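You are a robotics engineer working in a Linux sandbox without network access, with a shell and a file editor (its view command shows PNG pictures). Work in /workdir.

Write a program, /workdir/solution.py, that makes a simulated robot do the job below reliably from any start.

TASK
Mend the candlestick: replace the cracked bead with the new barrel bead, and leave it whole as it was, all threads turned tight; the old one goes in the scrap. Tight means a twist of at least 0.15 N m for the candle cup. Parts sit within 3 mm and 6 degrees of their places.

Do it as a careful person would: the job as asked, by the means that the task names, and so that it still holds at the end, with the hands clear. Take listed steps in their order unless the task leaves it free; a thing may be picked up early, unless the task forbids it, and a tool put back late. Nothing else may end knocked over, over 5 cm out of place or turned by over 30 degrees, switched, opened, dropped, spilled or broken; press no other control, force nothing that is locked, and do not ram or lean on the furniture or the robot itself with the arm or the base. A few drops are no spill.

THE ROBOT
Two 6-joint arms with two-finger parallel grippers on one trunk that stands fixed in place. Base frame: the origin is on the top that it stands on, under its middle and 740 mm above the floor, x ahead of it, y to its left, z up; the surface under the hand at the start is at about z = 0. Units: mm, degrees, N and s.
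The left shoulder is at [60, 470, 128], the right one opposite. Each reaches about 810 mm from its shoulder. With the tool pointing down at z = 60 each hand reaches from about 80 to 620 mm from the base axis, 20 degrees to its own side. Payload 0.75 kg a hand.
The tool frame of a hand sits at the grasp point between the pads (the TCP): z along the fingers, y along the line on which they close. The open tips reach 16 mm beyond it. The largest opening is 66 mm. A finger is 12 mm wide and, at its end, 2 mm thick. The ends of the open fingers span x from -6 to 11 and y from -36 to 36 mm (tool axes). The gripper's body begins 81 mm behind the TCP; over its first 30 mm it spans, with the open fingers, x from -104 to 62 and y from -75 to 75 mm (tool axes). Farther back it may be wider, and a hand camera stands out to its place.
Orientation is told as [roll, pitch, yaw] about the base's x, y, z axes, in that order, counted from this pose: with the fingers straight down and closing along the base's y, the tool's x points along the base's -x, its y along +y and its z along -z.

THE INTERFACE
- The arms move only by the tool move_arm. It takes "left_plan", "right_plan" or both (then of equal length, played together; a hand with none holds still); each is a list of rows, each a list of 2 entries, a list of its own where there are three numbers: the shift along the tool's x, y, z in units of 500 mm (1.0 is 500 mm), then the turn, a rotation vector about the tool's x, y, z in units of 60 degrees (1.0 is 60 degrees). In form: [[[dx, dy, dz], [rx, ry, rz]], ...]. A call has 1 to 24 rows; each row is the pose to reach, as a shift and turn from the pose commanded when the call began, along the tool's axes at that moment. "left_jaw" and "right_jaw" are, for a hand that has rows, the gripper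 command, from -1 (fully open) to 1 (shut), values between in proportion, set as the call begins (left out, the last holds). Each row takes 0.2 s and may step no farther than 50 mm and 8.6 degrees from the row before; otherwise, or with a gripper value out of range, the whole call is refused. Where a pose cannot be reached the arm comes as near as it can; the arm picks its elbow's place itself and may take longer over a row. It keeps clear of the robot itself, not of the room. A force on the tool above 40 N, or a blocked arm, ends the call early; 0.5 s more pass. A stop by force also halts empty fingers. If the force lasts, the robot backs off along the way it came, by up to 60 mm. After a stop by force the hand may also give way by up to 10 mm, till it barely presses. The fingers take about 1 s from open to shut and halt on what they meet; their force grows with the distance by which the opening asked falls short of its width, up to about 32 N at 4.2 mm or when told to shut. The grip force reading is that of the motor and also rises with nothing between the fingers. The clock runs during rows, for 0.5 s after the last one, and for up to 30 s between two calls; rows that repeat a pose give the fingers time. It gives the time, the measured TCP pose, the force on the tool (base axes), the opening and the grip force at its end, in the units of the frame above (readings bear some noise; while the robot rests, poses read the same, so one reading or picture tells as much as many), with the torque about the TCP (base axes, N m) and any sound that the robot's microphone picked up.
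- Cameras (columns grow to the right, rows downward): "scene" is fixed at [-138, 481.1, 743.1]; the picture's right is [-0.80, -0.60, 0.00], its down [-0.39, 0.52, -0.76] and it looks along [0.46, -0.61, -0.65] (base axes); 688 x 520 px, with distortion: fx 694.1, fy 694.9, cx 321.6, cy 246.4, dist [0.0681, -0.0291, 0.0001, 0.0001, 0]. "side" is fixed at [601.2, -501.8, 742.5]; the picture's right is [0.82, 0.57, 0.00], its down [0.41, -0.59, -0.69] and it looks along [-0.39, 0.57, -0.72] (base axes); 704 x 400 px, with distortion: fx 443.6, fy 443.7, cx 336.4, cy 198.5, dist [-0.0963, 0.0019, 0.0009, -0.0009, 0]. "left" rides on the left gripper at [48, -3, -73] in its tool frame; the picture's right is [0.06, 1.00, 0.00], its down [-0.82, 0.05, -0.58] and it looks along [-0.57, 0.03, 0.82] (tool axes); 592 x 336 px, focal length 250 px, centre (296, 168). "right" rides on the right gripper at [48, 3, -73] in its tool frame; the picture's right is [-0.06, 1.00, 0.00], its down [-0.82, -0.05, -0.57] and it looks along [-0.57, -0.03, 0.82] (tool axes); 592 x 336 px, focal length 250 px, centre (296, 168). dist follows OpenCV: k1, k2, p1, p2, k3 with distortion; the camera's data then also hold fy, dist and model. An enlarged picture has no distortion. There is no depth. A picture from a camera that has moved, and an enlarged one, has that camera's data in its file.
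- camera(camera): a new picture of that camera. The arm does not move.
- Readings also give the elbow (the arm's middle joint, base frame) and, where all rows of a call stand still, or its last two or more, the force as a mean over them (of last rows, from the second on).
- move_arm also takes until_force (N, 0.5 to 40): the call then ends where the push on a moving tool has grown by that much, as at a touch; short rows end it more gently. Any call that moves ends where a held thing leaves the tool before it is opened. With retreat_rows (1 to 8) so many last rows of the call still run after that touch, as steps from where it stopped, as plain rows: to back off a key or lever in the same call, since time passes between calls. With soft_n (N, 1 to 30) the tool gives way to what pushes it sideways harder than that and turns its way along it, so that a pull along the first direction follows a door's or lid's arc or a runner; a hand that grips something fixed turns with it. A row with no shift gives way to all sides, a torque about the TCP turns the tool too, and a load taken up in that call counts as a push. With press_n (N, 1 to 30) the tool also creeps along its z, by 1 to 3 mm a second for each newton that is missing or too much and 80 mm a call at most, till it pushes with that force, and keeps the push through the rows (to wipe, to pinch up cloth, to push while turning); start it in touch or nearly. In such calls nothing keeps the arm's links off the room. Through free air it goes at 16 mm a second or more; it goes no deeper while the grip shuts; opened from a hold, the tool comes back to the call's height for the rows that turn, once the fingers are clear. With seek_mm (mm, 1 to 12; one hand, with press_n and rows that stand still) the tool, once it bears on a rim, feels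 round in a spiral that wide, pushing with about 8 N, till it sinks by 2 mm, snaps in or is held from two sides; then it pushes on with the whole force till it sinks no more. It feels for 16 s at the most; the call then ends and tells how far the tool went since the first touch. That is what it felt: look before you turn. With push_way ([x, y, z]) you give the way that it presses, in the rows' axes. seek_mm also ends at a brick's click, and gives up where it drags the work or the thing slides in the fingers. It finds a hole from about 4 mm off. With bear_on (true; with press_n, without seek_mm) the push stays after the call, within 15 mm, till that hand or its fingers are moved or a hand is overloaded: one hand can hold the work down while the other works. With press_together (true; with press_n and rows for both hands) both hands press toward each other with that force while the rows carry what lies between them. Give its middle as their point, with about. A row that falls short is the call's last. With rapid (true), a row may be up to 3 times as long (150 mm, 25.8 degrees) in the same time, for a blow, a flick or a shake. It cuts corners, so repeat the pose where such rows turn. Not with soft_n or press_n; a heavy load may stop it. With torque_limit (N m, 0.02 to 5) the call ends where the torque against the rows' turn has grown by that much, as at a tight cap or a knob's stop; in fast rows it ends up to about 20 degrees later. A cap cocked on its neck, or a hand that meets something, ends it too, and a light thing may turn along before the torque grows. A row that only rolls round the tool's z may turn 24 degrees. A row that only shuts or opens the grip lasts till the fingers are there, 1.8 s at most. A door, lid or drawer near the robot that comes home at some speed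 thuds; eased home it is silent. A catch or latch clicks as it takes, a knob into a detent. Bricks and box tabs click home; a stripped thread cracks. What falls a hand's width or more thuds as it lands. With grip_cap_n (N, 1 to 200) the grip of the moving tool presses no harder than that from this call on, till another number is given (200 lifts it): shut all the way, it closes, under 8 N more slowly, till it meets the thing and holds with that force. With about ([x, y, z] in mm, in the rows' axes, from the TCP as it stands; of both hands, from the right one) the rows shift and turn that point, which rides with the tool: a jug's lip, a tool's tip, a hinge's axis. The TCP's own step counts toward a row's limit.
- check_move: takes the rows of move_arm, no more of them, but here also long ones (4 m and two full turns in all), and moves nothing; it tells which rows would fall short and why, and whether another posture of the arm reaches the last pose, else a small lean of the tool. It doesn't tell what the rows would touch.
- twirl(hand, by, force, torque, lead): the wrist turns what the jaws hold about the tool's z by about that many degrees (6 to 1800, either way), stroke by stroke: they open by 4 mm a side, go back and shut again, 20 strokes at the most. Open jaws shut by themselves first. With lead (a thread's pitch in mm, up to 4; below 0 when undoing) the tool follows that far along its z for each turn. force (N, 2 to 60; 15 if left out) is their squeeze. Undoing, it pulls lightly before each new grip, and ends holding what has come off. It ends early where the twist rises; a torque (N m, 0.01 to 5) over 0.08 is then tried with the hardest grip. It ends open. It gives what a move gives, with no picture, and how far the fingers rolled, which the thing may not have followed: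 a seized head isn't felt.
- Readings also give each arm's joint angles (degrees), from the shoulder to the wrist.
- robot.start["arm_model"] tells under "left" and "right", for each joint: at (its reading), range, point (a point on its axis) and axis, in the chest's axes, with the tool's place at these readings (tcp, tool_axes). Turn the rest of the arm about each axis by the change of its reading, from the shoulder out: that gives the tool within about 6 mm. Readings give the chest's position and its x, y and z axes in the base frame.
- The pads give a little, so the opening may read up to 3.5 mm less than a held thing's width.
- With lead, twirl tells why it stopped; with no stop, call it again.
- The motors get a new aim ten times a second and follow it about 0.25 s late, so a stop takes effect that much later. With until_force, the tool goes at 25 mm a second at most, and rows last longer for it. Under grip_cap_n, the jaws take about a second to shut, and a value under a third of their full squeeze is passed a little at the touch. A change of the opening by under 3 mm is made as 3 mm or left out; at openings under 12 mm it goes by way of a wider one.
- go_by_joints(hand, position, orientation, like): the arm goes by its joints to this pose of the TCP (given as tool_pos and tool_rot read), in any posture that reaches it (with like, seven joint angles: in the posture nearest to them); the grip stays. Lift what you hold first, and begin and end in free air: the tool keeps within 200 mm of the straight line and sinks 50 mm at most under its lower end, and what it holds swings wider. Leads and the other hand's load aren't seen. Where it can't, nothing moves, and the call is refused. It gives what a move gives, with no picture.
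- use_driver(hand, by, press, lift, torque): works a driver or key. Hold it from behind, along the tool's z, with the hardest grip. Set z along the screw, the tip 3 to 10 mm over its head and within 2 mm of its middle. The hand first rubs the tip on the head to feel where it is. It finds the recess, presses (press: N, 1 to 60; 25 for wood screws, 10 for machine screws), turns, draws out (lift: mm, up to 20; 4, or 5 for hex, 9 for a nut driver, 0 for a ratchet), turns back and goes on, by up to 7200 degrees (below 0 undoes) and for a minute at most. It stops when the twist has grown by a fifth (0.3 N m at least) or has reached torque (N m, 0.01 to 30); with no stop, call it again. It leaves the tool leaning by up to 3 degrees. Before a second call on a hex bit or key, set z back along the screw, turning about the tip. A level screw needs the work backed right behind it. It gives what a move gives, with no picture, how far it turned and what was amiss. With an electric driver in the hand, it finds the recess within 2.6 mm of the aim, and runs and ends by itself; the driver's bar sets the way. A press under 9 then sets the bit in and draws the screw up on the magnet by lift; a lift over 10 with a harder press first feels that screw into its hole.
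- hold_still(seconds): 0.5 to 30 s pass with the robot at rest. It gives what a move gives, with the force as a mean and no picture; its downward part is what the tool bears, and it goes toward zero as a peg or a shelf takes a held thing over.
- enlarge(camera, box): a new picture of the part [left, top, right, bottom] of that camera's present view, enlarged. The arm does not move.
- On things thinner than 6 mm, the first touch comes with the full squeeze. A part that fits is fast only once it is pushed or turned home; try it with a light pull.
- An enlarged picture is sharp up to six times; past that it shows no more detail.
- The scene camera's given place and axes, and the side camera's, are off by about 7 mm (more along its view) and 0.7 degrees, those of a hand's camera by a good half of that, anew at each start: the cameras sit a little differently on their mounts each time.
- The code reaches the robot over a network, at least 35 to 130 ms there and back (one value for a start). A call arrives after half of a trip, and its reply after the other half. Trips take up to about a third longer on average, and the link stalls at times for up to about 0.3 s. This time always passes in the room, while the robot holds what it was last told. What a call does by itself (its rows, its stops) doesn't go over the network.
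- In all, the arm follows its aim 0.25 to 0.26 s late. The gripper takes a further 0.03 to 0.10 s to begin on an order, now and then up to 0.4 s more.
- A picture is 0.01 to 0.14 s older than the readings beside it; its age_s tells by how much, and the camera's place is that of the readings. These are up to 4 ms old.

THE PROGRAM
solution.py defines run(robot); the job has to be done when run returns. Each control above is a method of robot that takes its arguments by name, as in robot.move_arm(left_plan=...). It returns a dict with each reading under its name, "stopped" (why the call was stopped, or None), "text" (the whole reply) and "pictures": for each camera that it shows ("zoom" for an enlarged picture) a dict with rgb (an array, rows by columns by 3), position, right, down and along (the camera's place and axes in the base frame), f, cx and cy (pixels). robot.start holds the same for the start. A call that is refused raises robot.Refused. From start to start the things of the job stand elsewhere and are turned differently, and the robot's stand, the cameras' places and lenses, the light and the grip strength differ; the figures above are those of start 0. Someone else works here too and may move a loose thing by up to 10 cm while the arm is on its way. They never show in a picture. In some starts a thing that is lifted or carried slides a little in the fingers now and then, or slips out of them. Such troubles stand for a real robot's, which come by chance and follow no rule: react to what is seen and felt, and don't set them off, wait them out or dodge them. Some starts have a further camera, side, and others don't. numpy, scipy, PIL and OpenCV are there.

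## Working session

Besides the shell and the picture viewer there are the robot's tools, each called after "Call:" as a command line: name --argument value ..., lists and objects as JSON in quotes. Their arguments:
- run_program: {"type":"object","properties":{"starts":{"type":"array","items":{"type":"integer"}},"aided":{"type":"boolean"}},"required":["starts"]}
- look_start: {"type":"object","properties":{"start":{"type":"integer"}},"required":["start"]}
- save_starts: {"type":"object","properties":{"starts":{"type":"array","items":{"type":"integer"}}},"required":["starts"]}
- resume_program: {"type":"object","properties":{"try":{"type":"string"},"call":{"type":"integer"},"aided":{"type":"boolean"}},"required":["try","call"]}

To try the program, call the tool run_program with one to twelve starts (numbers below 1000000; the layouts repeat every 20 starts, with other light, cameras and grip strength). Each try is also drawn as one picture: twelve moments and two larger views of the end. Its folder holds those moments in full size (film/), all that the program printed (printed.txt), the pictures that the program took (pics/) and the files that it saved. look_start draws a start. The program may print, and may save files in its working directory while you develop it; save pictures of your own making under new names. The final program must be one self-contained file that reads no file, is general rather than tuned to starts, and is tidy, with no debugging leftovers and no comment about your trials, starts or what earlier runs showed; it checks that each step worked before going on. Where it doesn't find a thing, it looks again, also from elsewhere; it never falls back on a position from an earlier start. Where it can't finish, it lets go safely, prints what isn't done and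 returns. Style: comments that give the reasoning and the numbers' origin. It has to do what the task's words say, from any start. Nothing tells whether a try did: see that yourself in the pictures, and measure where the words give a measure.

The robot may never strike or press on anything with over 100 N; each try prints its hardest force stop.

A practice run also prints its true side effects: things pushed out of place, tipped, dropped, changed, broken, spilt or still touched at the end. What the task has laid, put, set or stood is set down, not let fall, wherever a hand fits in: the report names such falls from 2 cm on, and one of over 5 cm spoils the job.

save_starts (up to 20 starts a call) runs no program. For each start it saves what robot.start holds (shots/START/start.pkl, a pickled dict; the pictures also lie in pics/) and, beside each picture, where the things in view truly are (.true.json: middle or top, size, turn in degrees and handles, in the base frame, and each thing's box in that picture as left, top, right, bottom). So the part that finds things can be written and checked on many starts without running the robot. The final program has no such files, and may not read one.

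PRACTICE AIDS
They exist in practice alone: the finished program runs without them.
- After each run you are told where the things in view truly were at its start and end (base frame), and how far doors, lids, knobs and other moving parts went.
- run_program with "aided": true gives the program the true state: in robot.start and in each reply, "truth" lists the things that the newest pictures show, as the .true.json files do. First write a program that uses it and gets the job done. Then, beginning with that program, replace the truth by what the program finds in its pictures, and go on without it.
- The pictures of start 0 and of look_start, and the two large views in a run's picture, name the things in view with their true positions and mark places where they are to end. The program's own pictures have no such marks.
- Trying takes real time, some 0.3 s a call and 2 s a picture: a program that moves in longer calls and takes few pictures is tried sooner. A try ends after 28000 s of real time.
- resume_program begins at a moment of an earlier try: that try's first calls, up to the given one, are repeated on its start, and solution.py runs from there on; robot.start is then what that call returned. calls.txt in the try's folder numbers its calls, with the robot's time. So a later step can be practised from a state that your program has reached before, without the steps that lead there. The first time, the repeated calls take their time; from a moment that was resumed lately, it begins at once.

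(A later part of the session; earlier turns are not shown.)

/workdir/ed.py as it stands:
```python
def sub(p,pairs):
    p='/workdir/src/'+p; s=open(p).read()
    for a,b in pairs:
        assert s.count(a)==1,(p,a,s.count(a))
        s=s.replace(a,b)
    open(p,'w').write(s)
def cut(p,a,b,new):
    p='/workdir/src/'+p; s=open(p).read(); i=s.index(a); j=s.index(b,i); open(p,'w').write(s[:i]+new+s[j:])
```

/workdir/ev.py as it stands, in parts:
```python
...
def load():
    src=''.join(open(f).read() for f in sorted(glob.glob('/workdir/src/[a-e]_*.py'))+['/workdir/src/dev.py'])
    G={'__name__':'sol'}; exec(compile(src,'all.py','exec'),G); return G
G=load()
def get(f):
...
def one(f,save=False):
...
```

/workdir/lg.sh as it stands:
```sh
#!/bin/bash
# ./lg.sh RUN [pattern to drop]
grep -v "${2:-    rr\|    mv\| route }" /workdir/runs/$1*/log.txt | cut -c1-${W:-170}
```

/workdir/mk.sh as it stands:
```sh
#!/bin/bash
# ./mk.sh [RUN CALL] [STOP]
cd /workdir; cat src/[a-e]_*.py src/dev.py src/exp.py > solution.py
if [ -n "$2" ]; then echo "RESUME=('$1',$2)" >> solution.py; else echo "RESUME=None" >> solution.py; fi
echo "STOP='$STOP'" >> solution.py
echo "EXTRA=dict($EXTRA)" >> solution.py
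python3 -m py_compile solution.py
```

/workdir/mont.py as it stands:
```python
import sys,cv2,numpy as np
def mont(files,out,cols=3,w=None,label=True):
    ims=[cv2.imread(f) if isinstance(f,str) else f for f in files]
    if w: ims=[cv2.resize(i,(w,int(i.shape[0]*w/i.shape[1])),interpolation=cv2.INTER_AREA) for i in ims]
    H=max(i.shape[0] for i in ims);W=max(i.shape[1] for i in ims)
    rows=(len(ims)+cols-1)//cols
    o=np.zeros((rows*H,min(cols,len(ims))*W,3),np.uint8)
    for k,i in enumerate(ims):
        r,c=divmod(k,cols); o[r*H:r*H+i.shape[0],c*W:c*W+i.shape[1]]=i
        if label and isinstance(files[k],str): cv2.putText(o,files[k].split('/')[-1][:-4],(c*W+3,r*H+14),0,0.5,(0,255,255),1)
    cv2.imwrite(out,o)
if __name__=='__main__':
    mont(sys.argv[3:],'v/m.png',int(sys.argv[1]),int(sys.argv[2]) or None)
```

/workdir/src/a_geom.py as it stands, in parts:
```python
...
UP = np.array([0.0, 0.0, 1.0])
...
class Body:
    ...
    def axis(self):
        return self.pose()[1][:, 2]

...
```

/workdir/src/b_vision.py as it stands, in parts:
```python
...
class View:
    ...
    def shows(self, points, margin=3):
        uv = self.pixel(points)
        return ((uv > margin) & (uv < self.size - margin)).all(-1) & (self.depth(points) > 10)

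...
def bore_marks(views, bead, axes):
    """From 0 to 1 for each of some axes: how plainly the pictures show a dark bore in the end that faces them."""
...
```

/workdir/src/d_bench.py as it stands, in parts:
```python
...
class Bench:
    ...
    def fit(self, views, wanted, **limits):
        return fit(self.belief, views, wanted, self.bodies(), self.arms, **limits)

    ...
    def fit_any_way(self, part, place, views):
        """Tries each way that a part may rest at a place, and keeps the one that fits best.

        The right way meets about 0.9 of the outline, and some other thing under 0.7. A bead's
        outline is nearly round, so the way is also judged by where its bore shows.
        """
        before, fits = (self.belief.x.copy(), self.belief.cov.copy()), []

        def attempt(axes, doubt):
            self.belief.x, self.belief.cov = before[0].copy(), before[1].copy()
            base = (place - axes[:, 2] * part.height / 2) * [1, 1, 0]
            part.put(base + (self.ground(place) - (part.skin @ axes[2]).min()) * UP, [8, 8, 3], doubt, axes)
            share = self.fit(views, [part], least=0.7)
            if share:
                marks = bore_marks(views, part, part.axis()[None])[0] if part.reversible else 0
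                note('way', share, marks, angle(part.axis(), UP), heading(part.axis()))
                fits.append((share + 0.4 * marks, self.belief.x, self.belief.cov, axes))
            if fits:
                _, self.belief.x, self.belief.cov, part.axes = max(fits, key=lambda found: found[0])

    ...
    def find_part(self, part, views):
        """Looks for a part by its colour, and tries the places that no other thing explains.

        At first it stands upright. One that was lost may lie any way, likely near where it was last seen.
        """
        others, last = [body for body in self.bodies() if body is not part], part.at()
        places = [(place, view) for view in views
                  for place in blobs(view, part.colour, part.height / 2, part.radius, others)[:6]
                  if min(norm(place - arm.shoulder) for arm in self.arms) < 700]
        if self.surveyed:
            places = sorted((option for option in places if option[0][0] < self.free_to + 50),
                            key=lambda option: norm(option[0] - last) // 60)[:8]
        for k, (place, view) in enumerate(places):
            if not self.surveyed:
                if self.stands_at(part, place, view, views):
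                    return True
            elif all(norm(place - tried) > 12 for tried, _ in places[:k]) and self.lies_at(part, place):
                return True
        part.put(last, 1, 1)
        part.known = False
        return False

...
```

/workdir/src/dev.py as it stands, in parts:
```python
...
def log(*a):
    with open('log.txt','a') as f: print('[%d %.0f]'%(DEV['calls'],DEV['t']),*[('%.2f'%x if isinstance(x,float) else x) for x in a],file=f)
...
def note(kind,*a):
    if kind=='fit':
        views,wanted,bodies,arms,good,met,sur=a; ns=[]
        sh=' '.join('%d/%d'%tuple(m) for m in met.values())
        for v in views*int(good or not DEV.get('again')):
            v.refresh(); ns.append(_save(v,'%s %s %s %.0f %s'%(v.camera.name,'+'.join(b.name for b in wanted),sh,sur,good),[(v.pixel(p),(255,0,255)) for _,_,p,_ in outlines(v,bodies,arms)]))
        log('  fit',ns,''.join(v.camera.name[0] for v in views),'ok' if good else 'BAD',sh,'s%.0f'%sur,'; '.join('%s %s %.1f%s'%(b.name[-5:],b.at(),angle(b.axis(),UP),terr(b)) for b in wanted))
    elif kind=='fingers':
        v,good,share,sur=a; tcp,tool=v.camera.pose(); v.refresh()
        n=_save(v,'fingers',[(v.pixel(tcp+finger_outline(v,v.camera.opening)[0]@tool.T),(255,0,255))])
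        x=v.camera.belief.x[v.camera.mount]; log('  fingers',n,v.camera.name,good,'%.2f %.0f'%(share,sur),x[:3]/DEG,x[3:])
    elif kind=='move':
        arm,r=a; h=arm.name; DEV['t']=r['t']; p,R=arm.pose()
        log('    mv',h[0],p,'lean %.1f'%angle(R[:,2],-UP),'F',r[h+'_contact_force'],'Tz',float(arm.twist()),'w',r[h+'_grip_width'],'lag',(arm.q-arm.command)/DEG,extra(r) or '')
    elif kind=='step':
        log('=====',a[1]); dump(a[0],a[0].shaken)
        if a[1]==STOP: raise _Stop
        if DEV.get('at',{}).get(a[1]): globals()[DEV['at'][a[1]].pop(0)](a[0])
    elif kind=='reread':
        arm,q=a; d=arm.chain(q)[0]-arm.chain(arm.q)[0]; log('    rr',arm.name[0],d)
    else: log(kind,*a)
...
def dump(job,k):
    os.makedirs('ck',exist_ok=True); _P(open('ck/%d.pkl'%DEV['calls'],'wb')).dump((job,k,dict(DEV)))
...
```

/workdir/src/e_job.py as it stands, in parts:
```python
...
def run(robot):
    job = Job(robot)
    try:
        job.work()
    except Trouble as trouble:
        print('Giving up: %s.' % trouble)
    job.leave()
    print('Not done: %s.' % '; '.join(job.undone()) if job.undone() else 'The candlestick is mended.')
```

```bash
cd /workdir && W=170 ./lg.sh 033_start36 "    rr\|    mv\| route \|way " | head -n 130
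```

```text
[239 381] ===== put on the new bead
[241 385]   fit [1] r ok 79/129 s9  bead [ 227.0 -298.6    6.0] 0.0 e[-5 -1  0] t0
[243 389] reached new bead [-0.8  0.3 -0.7]
[246 392]   fit [2] r ok 74/126 s1  bead [ 226.0 -299.9   38.8] 0.9 e[-4 -1  1] t0
[246 392] held new bead [ 1.3 -0.1 -1.7] 31.73
[249 403] drop new bead 9.00 81.65
[253 406] truth [('barrel bead', [229.0, -308.0, 23.0], 96)]
[260 413]   fit [3, 4, 5, 6] sslr ok 400/452 s1 stick [ 301.0 -140.0   -0.0] 0.0 e[-4  0  0] t0
[270 420]   fit [7, 8, 9, 10] ssrl ok 229/326 s20  bead [ 225.9 -307.0    8.2] 4.1 e[-2  0  0] t96
[270 420]   fit [] ssrl BAD 223/321 s15  bead [ 212.3 -305.5   20.8] 84.9 e[-2  1 -1] t96
[270 420]   fit [] ssrl BAD 203/327 s13  bead [ 214.0 -312.7   18.2] 75.1 e[-1  0 -1] t96
[270 420]   fit [] ssrl BAD 201/320 s12  bead [ 223.2 -322.3   19.7] 81.8 e[-2  0 -1] t96
[270 420]   fit [] ssrl BAD 226/329 s17  bead [ 226.6 -322.1   25.2] 96.6 e[-2  1  1] t96
[270 420]   fit [] ssrl BAD 224/330 s19  bead [ 227.0 -322.1   25.2] 96.5 e[-2  1  1] t96
[270 420]   fit [] ssrl BAD 223/319 s18  bead [ 242.0 -309.2   23.5] 95.3 e[-2  1 -1] t96
[270 420]   fit [] ssrl BAD 183/333 s16  bead [ 216.0 -306.8   12.3] 45.8 e[-2  0  0] t96
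[270 420]   fit [] ssrl BAD 224/325 s28  bead [ 225.8 -307.7    8.2] 3.5 e[-2  0  0] t96
[270 420]   fit [] ssrl BAD 187/327 s15  bead [ 225.1 -314.3    9.2] 27.0 e[-2  0  0] t96
[270 420]   fit [] ssrl BAD 163/327 s12  bead [ 227.3 -318.2   12.1] 46.1 e[-2  1  0] t96
[270 420]   fit [] ssrl BAD 172/328 s16  bead [ 231.8 -319.3   14.9] 58.8 e[-2  1  0] t96
[270 420]   fit [] ssrl BAD 190/329 s17  bead [ 236.4 -312.9   12.0] 46.3 e[-2  0 -1] t96
[270 420]   fit [] ssrl BAD 180/328 s16  bead [ 236.1 -312.7   11.5] 44.3 e[-2  0 -1] t96
[270 420]   fit [] ssrl BAD 215/328 s21  bead [ 229.2 -303.9    8.5] 17.3 e[-2  0  0] t96
[270 420]   fit [] ssrl BAD 220/324 s16  bead [ 228.4 -295.3   13.5] 54.5 e[-2  1 -1] t96
[270 420]   fit [] ssrl BAD 224/326 s15  bead [ 228.0 -295.1   13.6] 54.6 e[-2  1 -1] t96
[270 420]   fit [] ssrl BAD 223/327 s18  bead [ 228.0 -295.4   13.3] 53.3 e[-2  1 -1] t96
[270 420]   fit [] ssrl BAD 172/335 s16  bead [ 216.1 -302.8   13.7] 52.0 e[-2  0  0] t96
[270 420]   fit [] ssrl BAD 220/319 s25  bead [ 211.9 -305.6   20.6] 84.6 e[-2  0 -1] t96
[270 420] lies new bead True [ 226.7 -307.7   21.0] 0.00 0.00
[270 420] plan new bead right 29 None
[273 436]   fit [11] r ok 70/119 s7  bead [ 228.2 -308.1    6.0] 0.0 e[-1  0 -2] t96
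[275 440] reached new bead [-0.6 -0.3  0.0]
[278 443]   fit [12] r ok 49/86 s3  bead [ 225.8 -307.0   36.4] 0.8 e[-1  1 -2] t93
[278 443] held new bead [-2.4 -0.1  0.8] 29.30
[283 452]   fit [13, 14] lr ok 88/95 51/85 s4 stick [ 305.8 -140.0   -0.0] 0.0 e[1 0 0] t0;  bead [ 306.6 -142.3  194.7] 1.3 e[2 1 0] t94
[284 454] aimed new bead [  0.3   0.0 181.2]
[287 456]   fit [15, 16] lr ok 92/102 57/86 s3 stick [ 305.8 -139.8   -0.0] 0.0 e[1 0 0] t0;  bead [ 309.2 -137.9  177.9] 1.4 e[1 0 0] t93
[287 456] entered new bead True [  3.4   2.0 177.9] 1.36
[290 458]   fit [17, 18] lr ok 88/96 57/88 s2 stick [ 306.0 -140.0   -0.0] 0.0 e[1 0 0] t0;  bead [ 310.2 -139.0  195.4] 1.1 e[1 0 0] t93
[291 460] aimed new bead [  0.4  -0.2 181.3]
[294 462]   fit [19, 20] lr ok 91/102 56/87 s2 stick [ 305.9 -139.8   -0.0] 0.0 e[1 0 0] t0;  bead [ 309.6 -137.4  178.1] 1.1 e[ 1 -1  0] t92
[294 462] entered new bead True [  3.7   2.5 178.1] 1.08
[297 464]   fit [21, 22] lr ok 85/94 57/87 s1 stick [ 305.9 -139.8   -0.0] 0.0 e[1 0 0] t0;  bead [ 311.5 -138.4  195.8] 1.2 e[1 0 1] t92
[298 466] aimed new bead [  0.5  -0.0 181.3]
[301 468]   fit [23, 24] lr ok 93/102 60/88 s1 stick [ 305.9 -139.8   -0.0] 0.0 e[1 0 0] t0;  bead [ 309.6 -136.6  177.8] 1.9 e[1 0 0] t91
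[301 468] entered new bead True [  3.6   3.3 177.8] 1.90
[304 471]   fit [25, 26] lr ok 88/95 60/87 s1 stick [ 306.2 -139.9   -0.0] 0.0 e[1 0 0] t0;  bead [ 309.7 -136.7  194.7] 1.7 e[1 0 1] t91
[305 473] aimed new bead [  0.1   0.5 181.2]
[308 474]   fit [27, 28] lr ok 93/102 62/87 s2 stick [ 306.1 -139.7   -0.0] 0.0 e[1 0 0] t0;  bead [ 309.8 -136.1  178.0] 1.8 e[ 1 -1  0] t91
[308 474] entered new bead True [  3.7   3.6 178.0] 1.78
[311 477]   fit [29, 30] lr ok 87/95 55/86 s0 stick [ 306.1 -139.8   -0.0] 0.0 e[1 0 0] t0;  bead [ 310.5 -136.2  195.5] 1.8 e[1 0 1] t91
[312 479] aimed new bead [ -0.1   0.5 181.2]
[315 481]   fit [31, 32] lr ok 92/102 60/87 s1 stick [ 306.2 -139.7   -0.0] 0.0 e[1 0 0] t0;  bead [ 309.4 -135.5  178.0] 2.0 e[1 0 0] t91
[315 481] entered new bead True [  3.2   4.2 178.0] 2.00
[316 483] plan new bead right None [ 288.0 -372.0    6.0]
[318 488]   fit [33] r ok 60/87 s1  bead [ 289.0 -371.3   38.6] 0.5 e[-1 -1 -1] t91
[318 488] held new bead [-2.6 -0.1  0.9] 33.20
[320 492] down new bead [ 1.3  0.3 -0.1]
[323 496]   fit [34] r ok 79/128 s3  bead [ 287.8 -372.7    6.0] 0.0 e[ 0  0 -2] t96
[323 496] SETBACK the new bead would not go on the rod
[323 496] ===== take stock
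[332 507]   fit [35, 36, 37, 38] sslr ok 386/439 s13 stick [ 305.5 -140.3   -0.0] 0.0 e[1 0 0] t0
[342 513]   fit [39, 40, 41] srl BAD 130/235 s4  bead [ 284.0 -373.1    8.7] 6.6 e[-2  0  1] t96
[342 513]   fit [] srl BAD 164/237 s7  bead [ 272.3 -366.2   22.8] 85.4 e[-2  0  1] t96
[342 513]   fit [] srl BAD 129/234 s10  bead [ 278.1 -383.3   31.2] 119.6 e[-1 -1  1] t96
[342 513]   fit [] srl BAD 152/236 s5  bead [ 277.7 -385.9   20.9] 79.2 e[-2 -1  1] t96
[342 513]   fit [] srl BAD 158/236 s11  bead [ 279.0 -386.2   20.5] 81.1 e[-2  0  0] t96
[342 513]   fit [] srl BAD 158/237 s8  bead [ 298.5 -380.1   26.5] 99.8 e[-2  0  1] t96
[342 513]   fit [] srl BAD 158/237 s7  bead [ 298.7 -380.0   25.5] 95.9 e[-2  0  1] t96
[342 513]   fit [] srl BAD 152/235 s10  bead [ 280.3 -380.4   11.6] 37.0 e[-2  0  1] t96
[342 513]   fit [] srl BAD 149/236 s6  bead [ 279.9 -380.2   11.5] 36.9 e[-2  0  1] t96
[342 513]   fit [] srl BAD 151/236 s5  bead [ 280.2 -380.5   11.7] 37.4 e[-2  0  1] t96
[342 513]   fit [] srl BAD 152/236 s8  bead [ 280.2 -380.3   11.6] 36.8 e[-2  0  1] t96
[342 513]   fit [] srl BAD 156/236 s15  bead [ 297.0 -382.7   25.9] 97.2 e[-2  0  1] t96
[342 513]   fit [] srl BAD 161/237 s13  bead [ 298.1 -381.1   25.6] 95.9 e[-2  0  1] t96
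[342 513]   fit [] srl BAD 146/237 s9  bead [ 300.2 -376.7   22.1] 82.5 e[-2  0  1] t96
[342 513]   fit [] srl BAD 119/234 s7  bead [ 299.1 -373.4   17.0] 61.6 e[-2 -1  1] t96
[342 513]   fit [] srl BAD 145/235 s10  bead [ 292.3 -362.3   15.4] 56.4 e[-2  0  1] t96
[342 513]   fit [] srl BAD 131/236 s4  bead [ 288.5 -362.3   15.2] 50.6 e[-3  0  2] t96
[342 513]   fit [] srl BAD 127/236 s6  bead [ 277.7 -367.7   12.3] 39.6 e[-2  0  1] t96
[342 513]   fit [] srl BAD 132/236 s6  bead [ 277.8 -368.1   12.2] 38.0 e[-2  0  1] t96
[342 513] lies new bead False [ 288.1 -374.5   25.3] 50.00 -30.00
[348 528]   fit [42, 43] ss BAD 0/203 s0  bead [  -6.1 -279.9    0.0] 0.0 e[-294   93   -8] t96
[348 528]   fit [] ss BAD 5/205 s28  bead [ -40.0 -246.2   14.9] 96.3 e[-313  127  -10] t96
[348 528]   fit [] ss BAD 15/205 s30  bead [ -47.9 -257.8    9.7] 72.1 e[-322  112   -9] t96
[348 528]   fit [] ss BAD 6/150 s34  bead [ -31.0 -252.9   13.5] 100.2 e[-310  131  -12] t96
[348 528]   fit [] ss BAD 15/203 s26  bead [ -24.2 -266.3   17.2] 106.0 e[-317  120  -10] t96
[348 528]   fit [] ss BAD 14/209 s23  bead [ -29.0 -274.0   12.2] 81.9 e[-319  114   -9] t96
[348 528]   fit [] ss BAD 0/201 s32  bead [ -17.8 -258.0   23.9] 134.4 e[-316  113  -10] t96
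[348 528]   fit [] ss BAD 0/204 s26  bead [ -38.4 -247.1    5.6] 53.8 e[-314  124   -9] t96
[348 528]   fit [] ss BAD 4/207 s8  bead [ -37.8 -289.7   10.9] 54.0 e[-315   89   -3] t96
[348 528]   fit [] ss BAD 2/204 s26  bead [ -44.4 -268.6    5.7] 47.8 e[-326  114   -7] t96
[348 528]   fit [] ss BAD 2/196 s43  bead [ -16.5 -279.5   25.2] 111.3 e[-317   99   -3] t96
[348 528]   fit [] ss BAD 7/208 s18  bead [ -31.2 -279.8    6.8] 43.3 e[-325  102   -5] t96
[348 528]   fit [] ss BAD 8/210 s26  bead [ -16.1 -260.4    9.9] 70.4 e[-316  121   -8] t96
[348 528]   fit [] ss BAD 0/203 s55  bead [ -37.9 -255.2    5.2] 39.5 e[-317  114   -6] t96
[348 528]   fit [] ss BAD 0/169 s0  bead [   3.9 -274.1    9.7] 50.0 e[-294   93   -4] t96
[348 528]   fit [] ss BAD 12/207 s19  bead [ -31.2 -253.1    4.8] 40.0 e[-320  110   -7] t96
[348 528]   fit [] ss BAD 10/206 s18  bead [ -31.3 -255.7    6.7] 47.3 e[-322  107   -6] t96
[348 528]   fit [] ss BAD 0/209 s33  bead [ -43.7 -248.1    9.2] 68.3 e[-319  120   -8] t96
[348 528]   fit [] ss BAD 0/208 s24  bead [ -38.7 -253.5    4.7] 50.9 e[-315  119   -9] t96
[348 528] lies new bead False [  -6.1 -279.9   19.3] 50.00 -30.00
[354 536]   fit [44, 45] ss BAD 16/201 s5  bead [ -54.0 -332.3    4.8] 14.9 e[-340   38   -4] t96
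[354 536]   fit [] ss BAD 10/203 s32  bead [ -53.0 -303.5   20.6] 126.1 e[-329   72  -11] t96
[354 536]   fit [] ss BAD 31/200 s31  bead [ -66.6 -342.8   -0.1] 69.4 e[-341   27  -18] t96
[354 536]   fit [] ss BAD 15/203 s63  bead [ -34.3 -317.0   20.2] 107.5 e[-336   60   -7] t96
[354 536]   fit [] ss BAD 11/201 s47  bead [ -52.6 -355.6   -5.9] 66.3 e[-335   30  -23] t96
[354 536]   fit [] ss BAD 19/200 s16  bead [ -40.5 -346.0   17.4] 108.1 e[-342   30  -10] t96
[354 536]   fit [] ss BAD 30/204 s9  bead [ -36.9 -323.9   21.8] 107.0 e[-339   52   -6] t96
[354 536]   fit [] ss BAD 27/202 s12  bead [ -70.9 -336.0   16.7] 72.8 e[-345   34   -2] t96
[354 536]   fit [] ss BAD 9/207 s46  bead [ -60.5 -345.3   16.7] 123.7 e[-337   33  -15] t96
[354 536]   fit [] ss BAD 15/202 s3  bead [ -55.9 -348.2    7.8] 45.3 e[-341   35   -5] t96
[354 536]   fit [] ss BAD 15/200 s2  bead [ -50.1 -348.1    8.1] 46.4 e[-341   36   -5] t96
[354 536]   fit [] ss BAD 14/204 s24  bead [ -52.7 -341.1   -2.8] 31.2 e[-336   38  -13] t96
[354 536]   fit [] ss BAD 14/202 s12  bead [ -39.5 -317.5    4.9] 33.9 e[-336   54   -6] t96
[354 536]   fit [] ss BAD 11/207 s2  bead [ -41.1 -331.3    8.0] 46.1 e[-340   39   -5] t96
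[354 536]   fit [] ss BAD 15/203 s36  bead [ -31.2 -295.4    0.4] 37.4 e[-328   77  -11] t96
[354 536]   fit [] ss BAD 13/201 s6  bead [ -53.7 -336.5   10.9] 46.5 e[-344   26   -2] t96
[354 536]   fit [] ss BAD 8/200 s10  bead [ -55.4 -320.6   17.4] 53.1 e[-342   40    3] t96
[354 536]   fit [] ss BAD 7/201 s11  bead [ -69.1 -336.8   13.7] 68.4 e[-343   33   -4] t96
[354 536]   fit [] ss BAD 18/206 s20  bead [ -55.9 -329.6   14.7] 23.1 e[-343   38    6] t96
[354 536] lies new bead False [ -42.6 -337.0   19.3] 50.00 -30.00
[366 554]   fit [46, 47, 48] srl BAD 132/235 s6  bead [ 284.1 -372.8    8.5] 6.8 e[-2  0  0] t96
[366 554]   fit [] srl BAD 159/237 s6  bead [ 272.1 -366.6   21.9] 82.1 e[-3  0  1] t96
[366 554]   fit [] srl BAD 135/234 s13  bead [ 277.8 -383.3   31.5] 122.0 e[-2  0  1] t96
[366 554]   fit [] srl BAD 147/236 s3  bead [ 277.4 -386.1   20.6] 78.3 e[-2 -1  1] t96
[366 554]   fit [] srl BAD 155/237 s9  bead [ 279.0 -386.5   21.5] 84.7 e[-2  0  0] t96
[366 554]   fit [] srl BAD 163/237 s8  bead [ 298.5 -380.3   25.5] 95.9 e[-3  0  1] t96
[366 554]   fit [] srl BAD 160/237 s5  bead [ 298.5 -380.2   25.8] 96.6 e[-3  0  1] t96
[366 554]   fit [] srl BAD 148/236 s8  bead [ 280.2 -379.7   11.0] 33.2 e[-2 -1  1] t96
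```

```bash
cd /workdir && W=150 ./lg.sh 033_start36 "    rr\|    mv\| route \|  fit \[\]" | sed -n '/^\[366/,$p' | grep -v "twist\|stroke\|aimed\|entered\|seated\|reached" | head -n 90; python3 mont.py 4 320 runs/033_start36/dbg/0{07,08,09,10,11,12,39,40,41}.jpg; cat t6.py
```

```text
[366 554]   fit [46, 47, 48] srl BAD 132/235 s6  bead [ 284.1 -372.8    8.5] 6.8 e[-2  0  0] t96
[366 554] lies new bead False [ 287.2 -378.7   25.3] 50.00 -30.00
[372 568]   fit [49, 50] ss BAD 0/202 s0  bead [  -5.3 -280.1    0.0] 0.0 e[-293   93   -8] t96
[372 568] lies new bead False [  -5.3 -280.1   19.3] 50.00 -30.00
[378 576]   fit [51, 52] ss BAD 2/191 s13  bead [ -62.4 -349.1    2.1] 12.4 e[-353   26   -6] t96
[378 576] lies new bead False [ -41.8 -337.4   19.3] 50.00 -30.00
[393 605]   fit [53, 54, 55] srl BAD 130/234 s5  bead [ 284.0 -372.4    8.7] 7.2 e[-2  0  1] t96
[393 605]   fit [56, 57, 58] srl ok 169/237 s13  bead [ 298.9 -379.1   25.8] 95.7 e[-3  0  1] t96
[393 605] way 0.71 0.47744274 95.71 154.96
[393 605] lies new bead True [ 285.3 -372.8   24.3] 84.29 -25.04
[393 605] ===== put on the new bead
[393 605] stand new bead right 38
[396 619]   fit [59] r ok 117/133 s35  bead [ 274.0 -368.5   21.4] 85.2 e[ 0 -2  0] t96
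[403 628]   fit [60] r ok 106/122 s1  bead [ 272.2 -368.7   52.5] 85.6 e[ 0 -3 -1] t96
[403 628] held new bead [-0.9 -0.0  1.2] 47.52
[403 628] plan new bead right None [ 288.0 -372.0    6.0]
[406 636]   fit [61] r ok 96/124 s0  bead [ 287.3 -371.7   40.4] 6.5 e[-4  0  2] t175
[406 636] held new bead [-0.8 -0.0  1.0] 48.30
[408 640] down new bead [-0.6 -0.2  3.2]
[411 643]   fit [62] r ok 91/129 s13  bead [ 288.4 -373.6    6.0] 0.0 e[-4 -1  0] t180
[411 643] ===== put on the new bead
[411 643] plan new bead right 29 None
[414 650]   fit [63] r ok 89/127 s2  bead [ 287.8 -374.4    6.0] 0.0 e[-4 -1  0] t180
[419 657]   fit [64] r ok 94/119 s4  bead [ 286.2 -374.0   34.9] 0.5 e[-4 -1 -1] t179
[419 657] held new bead [ 0.6 -0.1  1.8] 28.82
[424 664]   fit [65, 66] lr ok 84/94 83/115 s6 stick [ 306.2 -140.1   -0.0] 0.0 e[1 0 0] t0;  bead [ 308.2 -139.3  197.3] 1.6 e[ 1 -1  0] t180
[431 671]   fit [67, 68] lr ok 97/107 91/118 s2 stick [ 306.2 -140.2   -0.0] 0.0 e[1 0 0] t0;  bead [ 306.9 -139.9  168.6] 1.1 e[ 1 -1  1] t179
[437 680]   fit [69, 70] lr ok 239/277 71/84 s5 stick [ 306.1 -140.3   -0.0] 0.0 e[1 0 0] t0;  bead [ 306.6 -139.9   74.1] 0.2 e[ 1 -1  0] t180
[437 680] left new bead True [0.6 0.5 0.1]
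[437 680] ===== put on the spacer
[437 680] plan spacer right 15 None
[440 686]   fit [71] r ok 115/117 s1 pacer [ 161.7 -163.5   -0.0] 0.0 e[0 1 0] t0
[445 693]   fit [72] r ok 94/102 s1 pacer [ 162.0 -164.0   35.6] 0.8 e[0 1 0] t0
[445 693] held spacer [ 1.6 -0.1  0.9] 15.99
[450 700]   fit [73, 74] lr BAD 2/219 75/81 s2 stick [316.0 -80.5  -0.0] 0.0 e[11 59  0] t0; pacer [316.1 -81.7 196.5] 0.2 e[ 2 -1  0] t1
[451 700]   fit [75] r BAD 0/84 67/69 s1 stick [312.9 -83.3  -0.0] 0.0 e[ 8 57  0] t0; pacer [315.3 -81.8 196.4] 0.7 e[ 1 -1  0] t1
[451 700] SETBACK the spacer and the rod are not both seen
[451 700] ===== take stock
[454 703]   fit [76] r ok 98/101 s0 pacer [316.4 -81.5 196.7] 0.7 e[ 1 -1  1] t1
[454 703] held spacer [ 1.7 -0.0  0.8] 16.48
[458 707]   fit [77, 78, 79] ssl ok 346/392 s52 stick [ 306.2 -140.0   -0.0] 0.0 e[1 0 0] t0
[458 707] ===== put on the spacer
[458 707] plan spacer right None None
[463 714]   fit [80, 81] lr ok 183/215 71/81 s15 stick [ 306.5 -140.1   -0.0] 0.0 e[1 0 0] t0; pacer [ 306.4 -139.7  193.5] 1.6 e[ 1  0 -2] t1
[467 718]   fit [82, 83] lr ok 235/304 74/82 s12 stick [ 306.2 -140.3   -0.0] 0.0 e[1 0 0] t0; pacer [ 305.4 -141.6  168.0] 3.0 e[1 0 0] t1
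[473 726]   fit [84, 85] lr ok 300/344 55/60 s3 stick [ 306.3 -140.2   -0.0] 0.0 e[1 0 0] t0; pacer [ 306.8 -139.7  104.1] 0.5 e[ 1 -1  0] t0
[473 726] left spacer True [0.5 0.6 0.1]
[473 726] ===== put on the orange bead
[473 726] plan orange bead right 15 None
[476 734]   fit [86] r BAD 12/124 s9  bead [176.0 -76.9   0.0] 0.0 e[14 15  0] t0
[476 734]   fit [87] r ok 75/104 s9  bead [163.4 -91.4   0.0] 0.0 e[1 1 0] t0
[478 736]   fit [88] r ok 107/127 s1  bead [163.2 -91.7   0.0] 0.0 e[1 0 0] t0
[483 742]   fit [89] r ok 87/131 s1  bead [162.2 -92.0  36.9] 0.3 e[1 0 0] t0
[483 742] held orange bead [ 1.2  0.0 -0.2] 14.93
[488 751]   fit [90, 91] lr ok 195/239 94/113 s4 stick [ 306.4 -140.4   -0.0] 0.0 e[1 0 0] t0;  bead [ 306.7 -141.3  194.1] 1.1 e[ 1 -1  1] t0
[493 756]   fit [92, 93] lr ok 245/296 97/113 s4 stick [ 306.4 -140.5   -0.0] 0.0 e[ 1 -1  0] t0;  bead [ 305.7 -140.6  167.7] 0.9 e[ 1 -1  0] t1
[499 764]   fit [94, 95] lr ok 353/424 77/95 s1 stick [ 306.3 -140.6   -0.0] 0.0 e[ 1 -1  0] t0;  bead [ 306.8 -140.2  116.1] 0.1 e[ 1 -1  0] t0
[499 764] left orange bead True [0.5 0.4 0.1]
[499 764] ===== put on the purple bead
[499 764] plan purple bead right 15 None
[501 769]   fit [96] r ok 118/120 s5  bead [ 305.2 -298.2    6.0] 0.0 e[-4 -2  0] t0
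[506 776]   fit [97] r ok 105/122 s1  bead [ 303.5 -299.0   36.0] 0.9 e[-3 -2  0] t0
[506 776] held purple bead [0.1 0.0 0.3] 15.81
[509 779]   fit [98, 99] lr ok 238/291 83/96 s6 stick [ 306.3 -140.6   -0.0] 0.0 e[ 1 -1  0] t0;  bead [ 306.0 -141.4  193.3] 0.3 e[ 0 -1  0] t0
[513 783]   fit [100, 101] lr ok 300/368 87/98 s3 stick [ 306.2 -140.6   -0.0] 0.0 e[ 1 -1  0] t0;  bead [ 306.4 -140.9  166.1] 0.5 e[ 0 -2  1] t0
[519 790]   fit [102, 103] lr ok 422/504 86/93 s5 stick [ 306.0 -140.6   -0.0] 0.0 e[ 1 -1  0] t0;  bead [ 306.6 -140.4  143.3] 0.2 e[ 1 -1  0] t0
[519 790] left purple bead True [0.7 0.2 0.3]
[519 790] ===== put on the drip pan
[519 790] plan drip pan right 15 None
[521 796]   fit [104] r ok 126/149 s7 p pan [ 377.0 -383.1    6.0] 0.0 e[-4 -3  0] t0
[526 804] SETBACK the right arm was stopped: stopped in row 8 (right hand): the held thing left the tool; the commanded pose is now the measured one
[526 804] ===== take stock
[534 812]   fit [105, 106, 107, 108] sslr ok 586/701 s12 stick [ 306.3 -140.0   -0.0] 0.0
[543 816]   fit [109, 110, 111] ssr ok 333/353 s6 p pan [ 375.9 -378.2    5.2] 1.3 e[-1 -1 -1] t0
[543 816] way 0.94 0 1.31 146.18
[543 816]   fit [112, 113, 114] ssr ok 330/353 s8 p pan [ 375.6 -378.1   24.2] 178.7 e[-1 -1  4] t0
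[543 816] way 0.93 0 178.65 -34.59
[543 816]   fit [115, 116, 117] ssr ok 330/353 s48 p pan [ 375.8 -378.1    5.4] 1.0 e[-1 -1 -1] t0
[543 816] way 0.93 0 1.01 173.66
[543 816]   fit [118, 119, 120] ssr ok 329/352 s48 p pan [ 375.7 -378.1    5.4] 0.7 e[-1 -1 -1] t0
[543 816] way 0.93 0 0.66 165.54
[543 816]   fit [121, 122, 123] ssr ok 331/353 s48 p pan [ 375.8 -378.2    5.4] 0.9 e[-1 -1 -1] t0
[543 816] way 0.94 0 0.90 142.54
[543 816]   fit [124, 125, 126] ssr ok 330/353 s47 p pan [ 375.7 -378.2    5.4] 1.0 e[-1 -1 -1] t0
[543 816] way 0.93 0 0.96 121.02
[543 816]   fit [127, 128, 129] ssr ok 331/353 s46 p pan [ 375.8 -378.2    5.4] 1.2 e[-1 -1 -1] t0
[543 816] way 0.94 0 1.20 118.59
[543 816]   fit [130, 131, 132] ssr ok 330/352 s46 p pan [ 375.8 -378.2    5.4] 1.3 e[-1 -1 -1] t0
[543 816] way 0.94 0 1.32 139.36
[543 816]   fit [133, 134, 135] ssr ok 328/353 s49 p pan [ 375.8 -378.2    5.4] 1.3 e[-1 -1 -1] t0
from ev import *
import time
globals().update({k:v for k,v in G.items() if k!='__name__'})
def note(kind,*a):
    if kind=='fit':
        b=a[1][0]; m=a[5][b]
        if 0: print('   ',a[4],m,'s%.0f'%a[6],b.at(b.height/2),'%.0f %.0f'%(angle(b.axis(),UP),heading(b.axis())),terr(b))
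    else: print(kind,*[round(float(x),2) if isinstance(x,float) else x for x in a])
G['note']=note
for spec in sys.argv[1:]:
    f,_,name=spec.partition(':')
    s,views,wanted,o=get(f); part=wanted[0]; place=part.at(part.height/2)
    if name: part.known=False; part=[p for p in s.parts if name in p.name][0]; part.put(place*[1,1,0]+s.ground(place)*UP,1,1)
    others=[b for b in s.bodies() if b is not part]
    ok=[in_sight(v,part,others) for v in views]; print(f,part.name,place,[v.camera.name for v in views],ok); t=time.time()
    print(s.fit_any_way(part,place,[v for v,k in zip(views,ok) if k]),time.time()-t)
```

View /workdir/v/m.png

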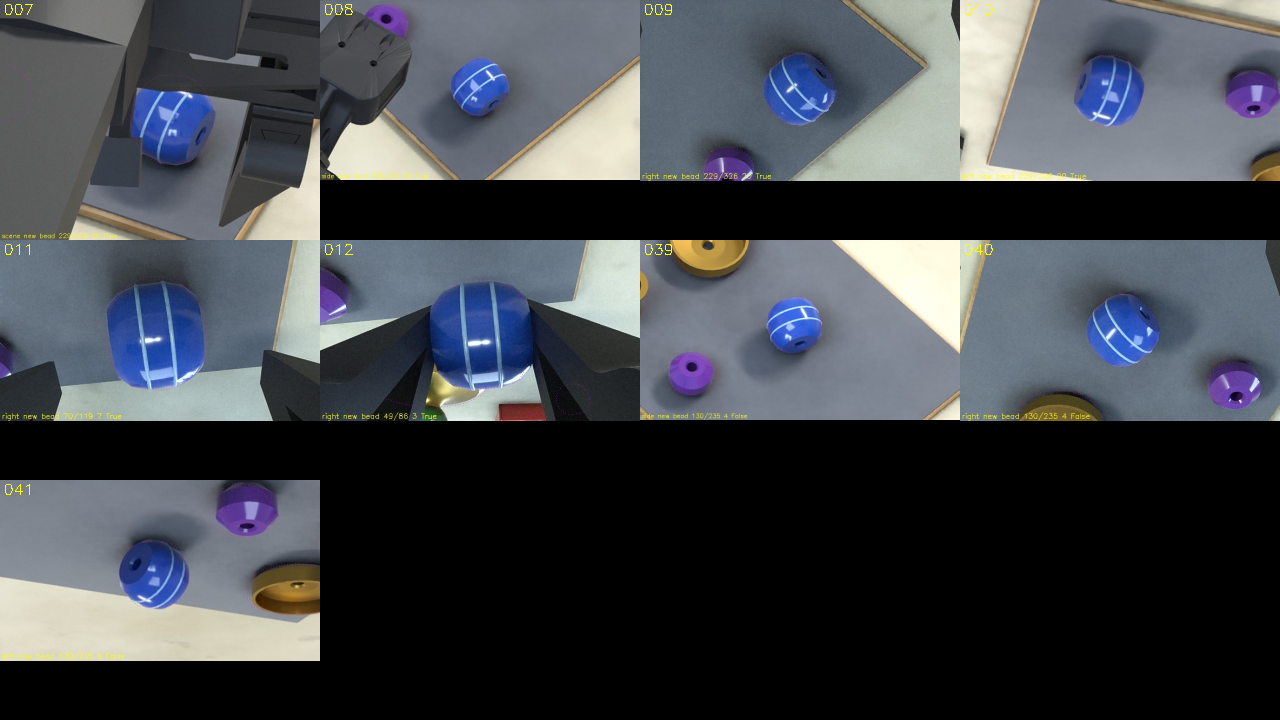

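```bash
cd /workdir && export OMP_NUM_THREADS=1 OPENBLAS_NUM_THREADS=1 && du -sh runs; ls -d runs/*/fits | tr '\n' ' '; cat > t14.py <<'E'
from ev import *
import pickle
from multiprocessing import Pool
def isblue(f):
    try: s,views,wanted,o=get(f)
    except Exception as e: return None
    return f if any(b.name in('new bead','cracked bead') for b in wanted) and len(wanted)<3 and 'least' not in o else None
def ev(a):
    f,p=a; G['COLOURS']['blue']=p
    r=one(f); n=[n for n in r['met'] if n in('new bead','cracked bead')][0]; m=r['met'][n]
    return r['hold'][n], m[0]/max(m[1],20)
if __name__=='__main__':
    P=Pool(2)
    fs=[f for f in P.map(isblue,sorted(glob.glob('runs/02[4-9]*/fits/*.pkl')+glob.glob('runs/03*/fits/*.pkl'))) if f]
    print(len(fs)); pickle.dump(fs,open('/tmp/blue.pkl','wb'))
    for p in ((226,22,.12,.42),(226,22,.15,.55),(226,22,.2,.6),(226,22,.15,.65),(226,22,.25,.55)):
        R=P.map(ev,[(f,p) for f in fs]); out=''
        for h in ('free','hand','rod'):
            v=np.sort([x for k,x in R if k==h]); out+=' %s n%d med %.2f low %s'%(h,len(v),np.median(v),np.round(v[:6],2))
        print(p,out,flush=True)
E
time python3 t14.py
```

```text
9.4G	runs
runs/019_start4/fits runs/019_start7/fits runs/020_start4/fits runs/021_start0/fits runs/021_start1/fits runs/021_start9/fits runs/022_start1/fits runs/023_start1/fits runs/024_start9/fits runs/025_start1/fits runs/026_start22/fits runs/026_start26/fits runs/026_start33/fits runs/026_start39/fits runs/027_start20/fits runs/027_start25/fits runs/027_start30/fits runs/027_start31/fits runs/027_start36/fits runs/027_start38/fits runs/028_start36/fits runs/029_start36/fits runs/030_start36/fits runs/031_start36/fits runs/032_start36/fits runs/033_start36/fits 179
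(226, 22, 0.12, 0.42)  free n61 med 0.59 low [0.0 0.5 0.5 0.5 0.5 0.5] hand n95 med 0.79 low [0.5 0.5 0.6 0.6 0.6 0.6] rod n23 med 0.89 low [0.7 0.8 0.8 0.8 0.9 0.9]
(226, 22, 0.15, 0.55)  free n61 med 0.64 low [0.0 0.4 0.4 0.5 0.5 0.5] hand n95 med 0.73 low [0.5 0.5 0.5 0.5 0.6 0.6] rod n23 med 0.84 low [0.7 0.7 0.8 0.8 0.8 0.8]
(226, 22, 0.2, 0.6)  free n61 med 0.56 low [0.0 0.4 0.4 0.4 0.4 0.4] hand n95 med 0.70 low [0.5 0.5 0.5 0.5 0.5 0.5] rod n23 med 0.79 low [0.6 0.7 0.7 0.7 0.7 0.7]
(226, 22, 0.15, 0.65)  free n61 med 0.54 low [0.0 0.4 0.4 0.4 0.4 0.4] hand n95 med 0.68 low [0.5 0.5 0.5 0.5 0.5 0.5] rod n23 med 0.83 low [0.7 0.7 0.7 0.7 0.8 0.8]
(226, 22, 0.25, 0.55)  free n61 med 0.55 low [0.0 0.4 0.4 0.4 0.4 0.4] hand n95 med 0.70 low [0.4 0.5 0.5 0.5 0.5 0.5] rod n23 med 0.77 low [0.6 0.6 0.7 0.7 0.7 0.7]
real	0m52.734s
user	1m31.897s
sys	0m3.600s
```

```bash
cd /workdir && export OMP_NUM_THREADS=1 OPENBLAS_NUM_THREADS=1 && cat > t15.py <<'E'
from ev import *
import pickle
fs=pickle.load(open('/tmp/blue.pkl','rb'))
os.system('rm -f v/e_*')
k=0
for f in fs[::3]:
    s,views,wanted,o=get(f)
    if wanted[0].holder is None and len(wanted)==1 and len(views)==1:
        r=one(f,True); print(f,r['met']); k+=1
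        if k==6: break
E
python3 t15.py; python3 mont.py 3 520 v/e_*
```

```text
runs/026_start22/fits/057.pkl {'cracked bead': array([ 73.0, 127.0])}
runs/026_start26/fits/054.pkl {'cracked bead': array([102.0, 127.0])}
runs/026_start26/fits/057.pkl {'cracked bead': array([ 64.0, 127.0])}
runs/026_start39/fits/050.pkl {'cracked bead': array([115.0, 128.0])}
runs/026_start39/fits/053.pkl {'cracked bead': array([ 72.0, 127.0])}
runs/027_start25/fits/050.pkl {'cracked bead': array([117.0, 129.0])}
```

View /workdir/v/m.png

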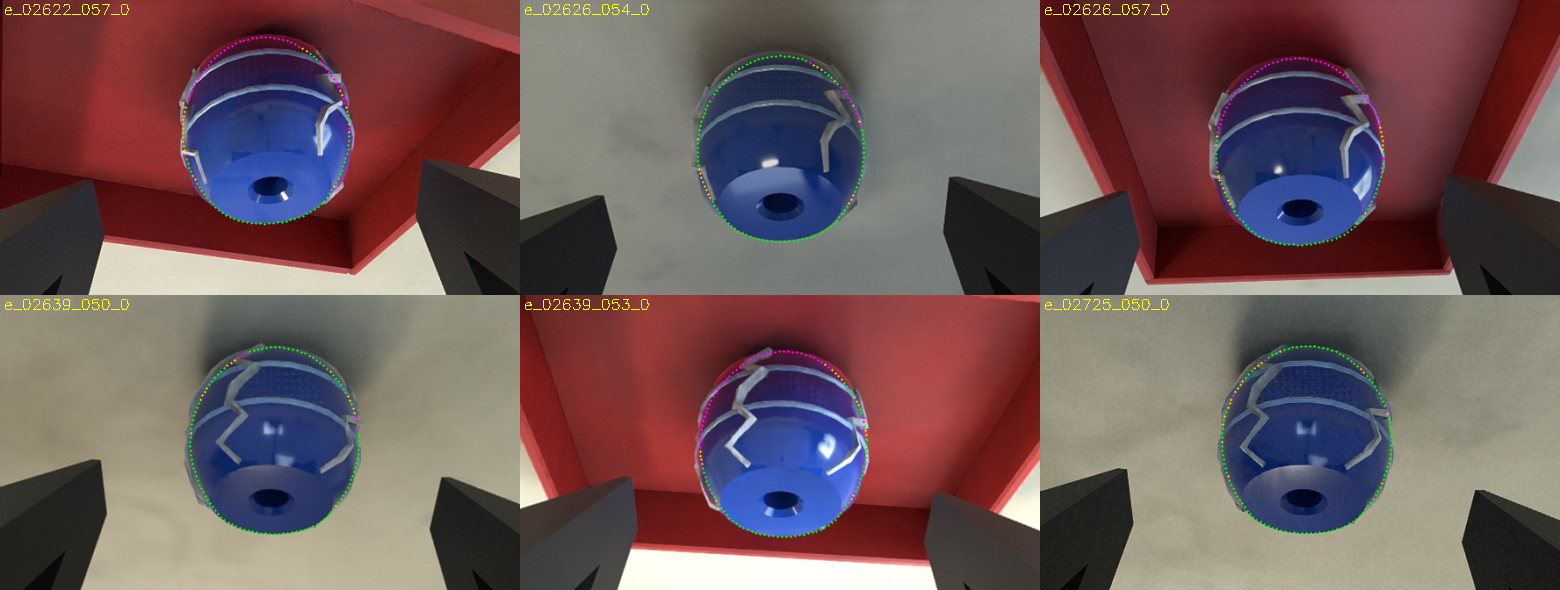

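```bash
cd /workdir && export OMP_NUM_THREADS=1 OPENBLAS_NUM_THREADS=1 && python3 - <<'E'
from ed import *
sub('d_bench.py',[('''        The right way meets about 0.9 of the outline, and some other thing under 0.7. A bead's
        outline is nearly round, so the way is also judged by where its bore shows.
        """
        before, fits = (self.belief.x.copy(), self.belief.cov.copy()), []
''','''        The right way meets about 0.9 of the outline, and some other thing under 0.7; the barrel
        meets less, as the board is bluish too. A bead's outline is nearly round, so the way is also
        judged by where its bore shows. The pan looks much alike from both faces, and more likely fell upright.
        """
        before, fits = (self.belief.x.copy(), self.belief.cov.copy()), []
        least = 0.55 if part.colour == 'blue' else 0.7
'''),
('''            share = self.fit(views, [part], least=0.7)
            if share:
                marks = bore_marks(views, part, part.axis()[None])[0] if part.reversible else 0
''','''            share = self.fit(views, [part], least=least)
            if share:
                marks = bore_marks(views, part, part.axis()[None])[0] if part.reversible else 0.06 * part.axis()[2]
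''')])
E
python3 t6.py runs/033_start36/fits/{007,039,046,053,109}.pkl | grep -v "^way" ; python3 t6.py runs/033_start36/fits/007.pkl; grep -B0 "lies" runs/031_start36/log.txt; grep "fit \[.*ss\?r" runs/031_start36/log.txt | grep -v "stick" | awk '{print $1,$4}' | sort -u -k1,1 | head -20
```

```text
runs/033_start36/fits/007.pkl new bead [ 226.8 -306.8   21.0] ['scene', 'side', 'right', 'left'] [np.True_, np.True_, np.True_, np.True_]
lies new bead True [ 227.1 -307.4   22.1] 84.34 -7.19
True 5.566706657409668
runs/033_start36/fits/039.pkl new bead [ 288.1 -374.5   21.0] ['side', 'right', 'left'] [np.True_, np.True_, np.True_]
lies new bead True [ 285.6 -373.1   24.0] 85.38 -27.34
True 4.718376874923706
runs/033_start36/fits/046.pkl new bead [ 287.2 -378.7   21.0] ['side', 'right', 'left'] [np.True_, np.True_, np.True_]
lies new bead True [ 285.4 -373.3   24.0] 84.08 -28.26
True 5.300863027572632
runs/033_start36/fits/053.pkl new bead [ 287.3 -371.1   21.0] ['side', 'right', 'left'] [np.True_, np.True_, np.True_]
lies new bead True [ 285.4 -372.8   24.2] 82.96 -27.06
True 5.706826448440552
runs/033_start36/fits/109.pkl drip pan [ 379.2 -381.1   13.0] ['scene', 'side', 'right'] [np.True_, np.True_, np.True_]
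lies drip pan True [ 375.8 -378.2   13.0] 0.0 0.0
True 7.516171932220459
runs/033_start36/fits/007.pkl new bead [ 226.8 -306.8   21.0] ['scene', 'side', 'right', 'left'] [np.True_, np.True_, np.True_, np.True_]
way 0.7 0.0 4.14 -39.95
way 0.69 0.12210053 84.85 -7.4
way 0.62 0.0 75.09 20.27
way 0.63 0.0 81.75 76.27
way 0.69 0.0 96.55 89.3
way 0.68 0.0 96.46 91.15
way 0.7 0.113003165 95.3 172.96
way 0.69 0.0 3.49 -5.85
way 0.57 0.0 27.02 75.69
way 0.58 0.0 46.3 150.5
way 0.66 0.0 17.34 -119.71
way 0.68 0.0 54.51 -95.76
way 0.69 0.0 54.6 -93.34
way 0.68 0.0 53.33 -94.01
way 0.71 0.12130362 84.34 -7.19
lies new bead True [ 227.1 -307.4   22.1] 84.34 -7.19
True 4.746323823928833
[286 481] lies candle cup [ 374.0 -290.9   21.5] 86.35 -106.42 0.96
--
[297 497] lies drip pan [ 418.9 -405.2   11.3] 15.16 1.75 1.01
--
[308 512] lies purple bead [ 305.7 -317.3   16.0] 0.00 0.00 0.83
--
[320 528] lies orange bead [166.7 -86.5  17.0] 73.14 -145.06 0.92
--
[332 547] lies spacer [ 169.3 -178.8    6.0] 0.00 0.00 0.99
--
[344 565] lies new bead [375.7 -95.6  15.2] 16.40 -119.85 0.94
[286 [5,
[297 [11,
[308 [14,
[320 [20,
[332 [28,
[344 [32,
```

```bash
cd /workdir && export OMP_NUM_THREADS=1 OPENBLAS_NUM_THREADS=1 && python3 t6.py runs/031_start36/fits/{005,011,014,020,028,032}.pkl | grep -v "^way"; grep truth runs/031_start36/log.txt runs/030_start36/log.txt | cut -c1-200 | head
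```

```text
runs/031_start36/fits/005.pkl candle cup [ 372.4 -292.4   26.0] ['side', 'right', 'left'] [np.True_, np.True_, np.True_]
lies candle cup True [ 373.8 -290.8   21.7] 90.38 -105.98
True 6.026993274688721
runs/031_start36/fits/011.pkl drip pan [ 421.9 -408.1    7.0] ['scene', 'side', 'right'] [np.True_, np.True_, np.True_]
lies drip pan True [ 418.9 -405.2   11.3] 15.16 1.75
True 6.181791305541992
runs/031_start36/fits/014.pkl purple bead [ 309.2 -317.9   16.0] ['side', 'right', 'left'] [np.True_, np.True_, np.True_]
lies purple bead True [ 305.7 -317.3   16.0] 0.0 0.0
True 6.49392294883728
runs/031_start36/fits/020.pkl orange bead [164.4 -85.4  13.5] ['scene', 'side', 'right', 'left'] [np.True_, np.True_, np.True_, np.True_]
lies orange bead True [166.7 -86.5  17.0] 73.14 -145.06
True 4.966245651245117
runs/031_start36/fits/028.pkl spacer [ 168.8 -179.5    6.0] ['scene', 'side', 'right', 'left'] [np.True_, np.True_, np.True_, np.True_]
lies spacer True [ 169.3 -178.7    6.0] 0.0 0.0
True 4.255474090576172
runs/031_start36/fits/032.pkl new bead [ 380.5 -100.7   15.0] ['side', 'right', 'left'] [np.True_, np.True_, np.True_]
lies new bead True [375.8 -95.7  15.0] 0.0 0.0
True 6.904084205627441
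```

```bash
cd /workdir && python3 - <<'E'
from ed import *
sub('d_bench.py',[("if option[0][0] < self.free_to + 50),","if 40 < option[0][0] < self.free_to + 50),")])
sub('e_job.py',[('''    except Trouble as trouble:
        print('Giving up: %s.' % trouble)''','''    except Exception as trouble:      # whatever ends the work, the hands must not be left holding a part
        note('GIVING UP', trouble)
        print('Giving up: %s.' % trouble)''')])
sub('dev.py',[("    elif kind=='reread':","    elif kind=='GIVING UP': log(kind,traceback.format_exc())\n    elif kind=='reread':")])
E
./mk.sh; for r in runs/026* runs/027*; do echo -n "$r "; ls $r/pics | grep -c side; done; df -h /workdir | tail -n 1
```

```text
runs/026_start22 46
runs/026_start26 6
runs/026_start33 6
runs/026_start39 6
runs/027_start20 8
runs/027_start25 4
runs/027_start30 6
runs/027_start31 4
runs/027_start36 4
runs/027_start38 4
/dev/vda        252G   11G   71G  14% /
```

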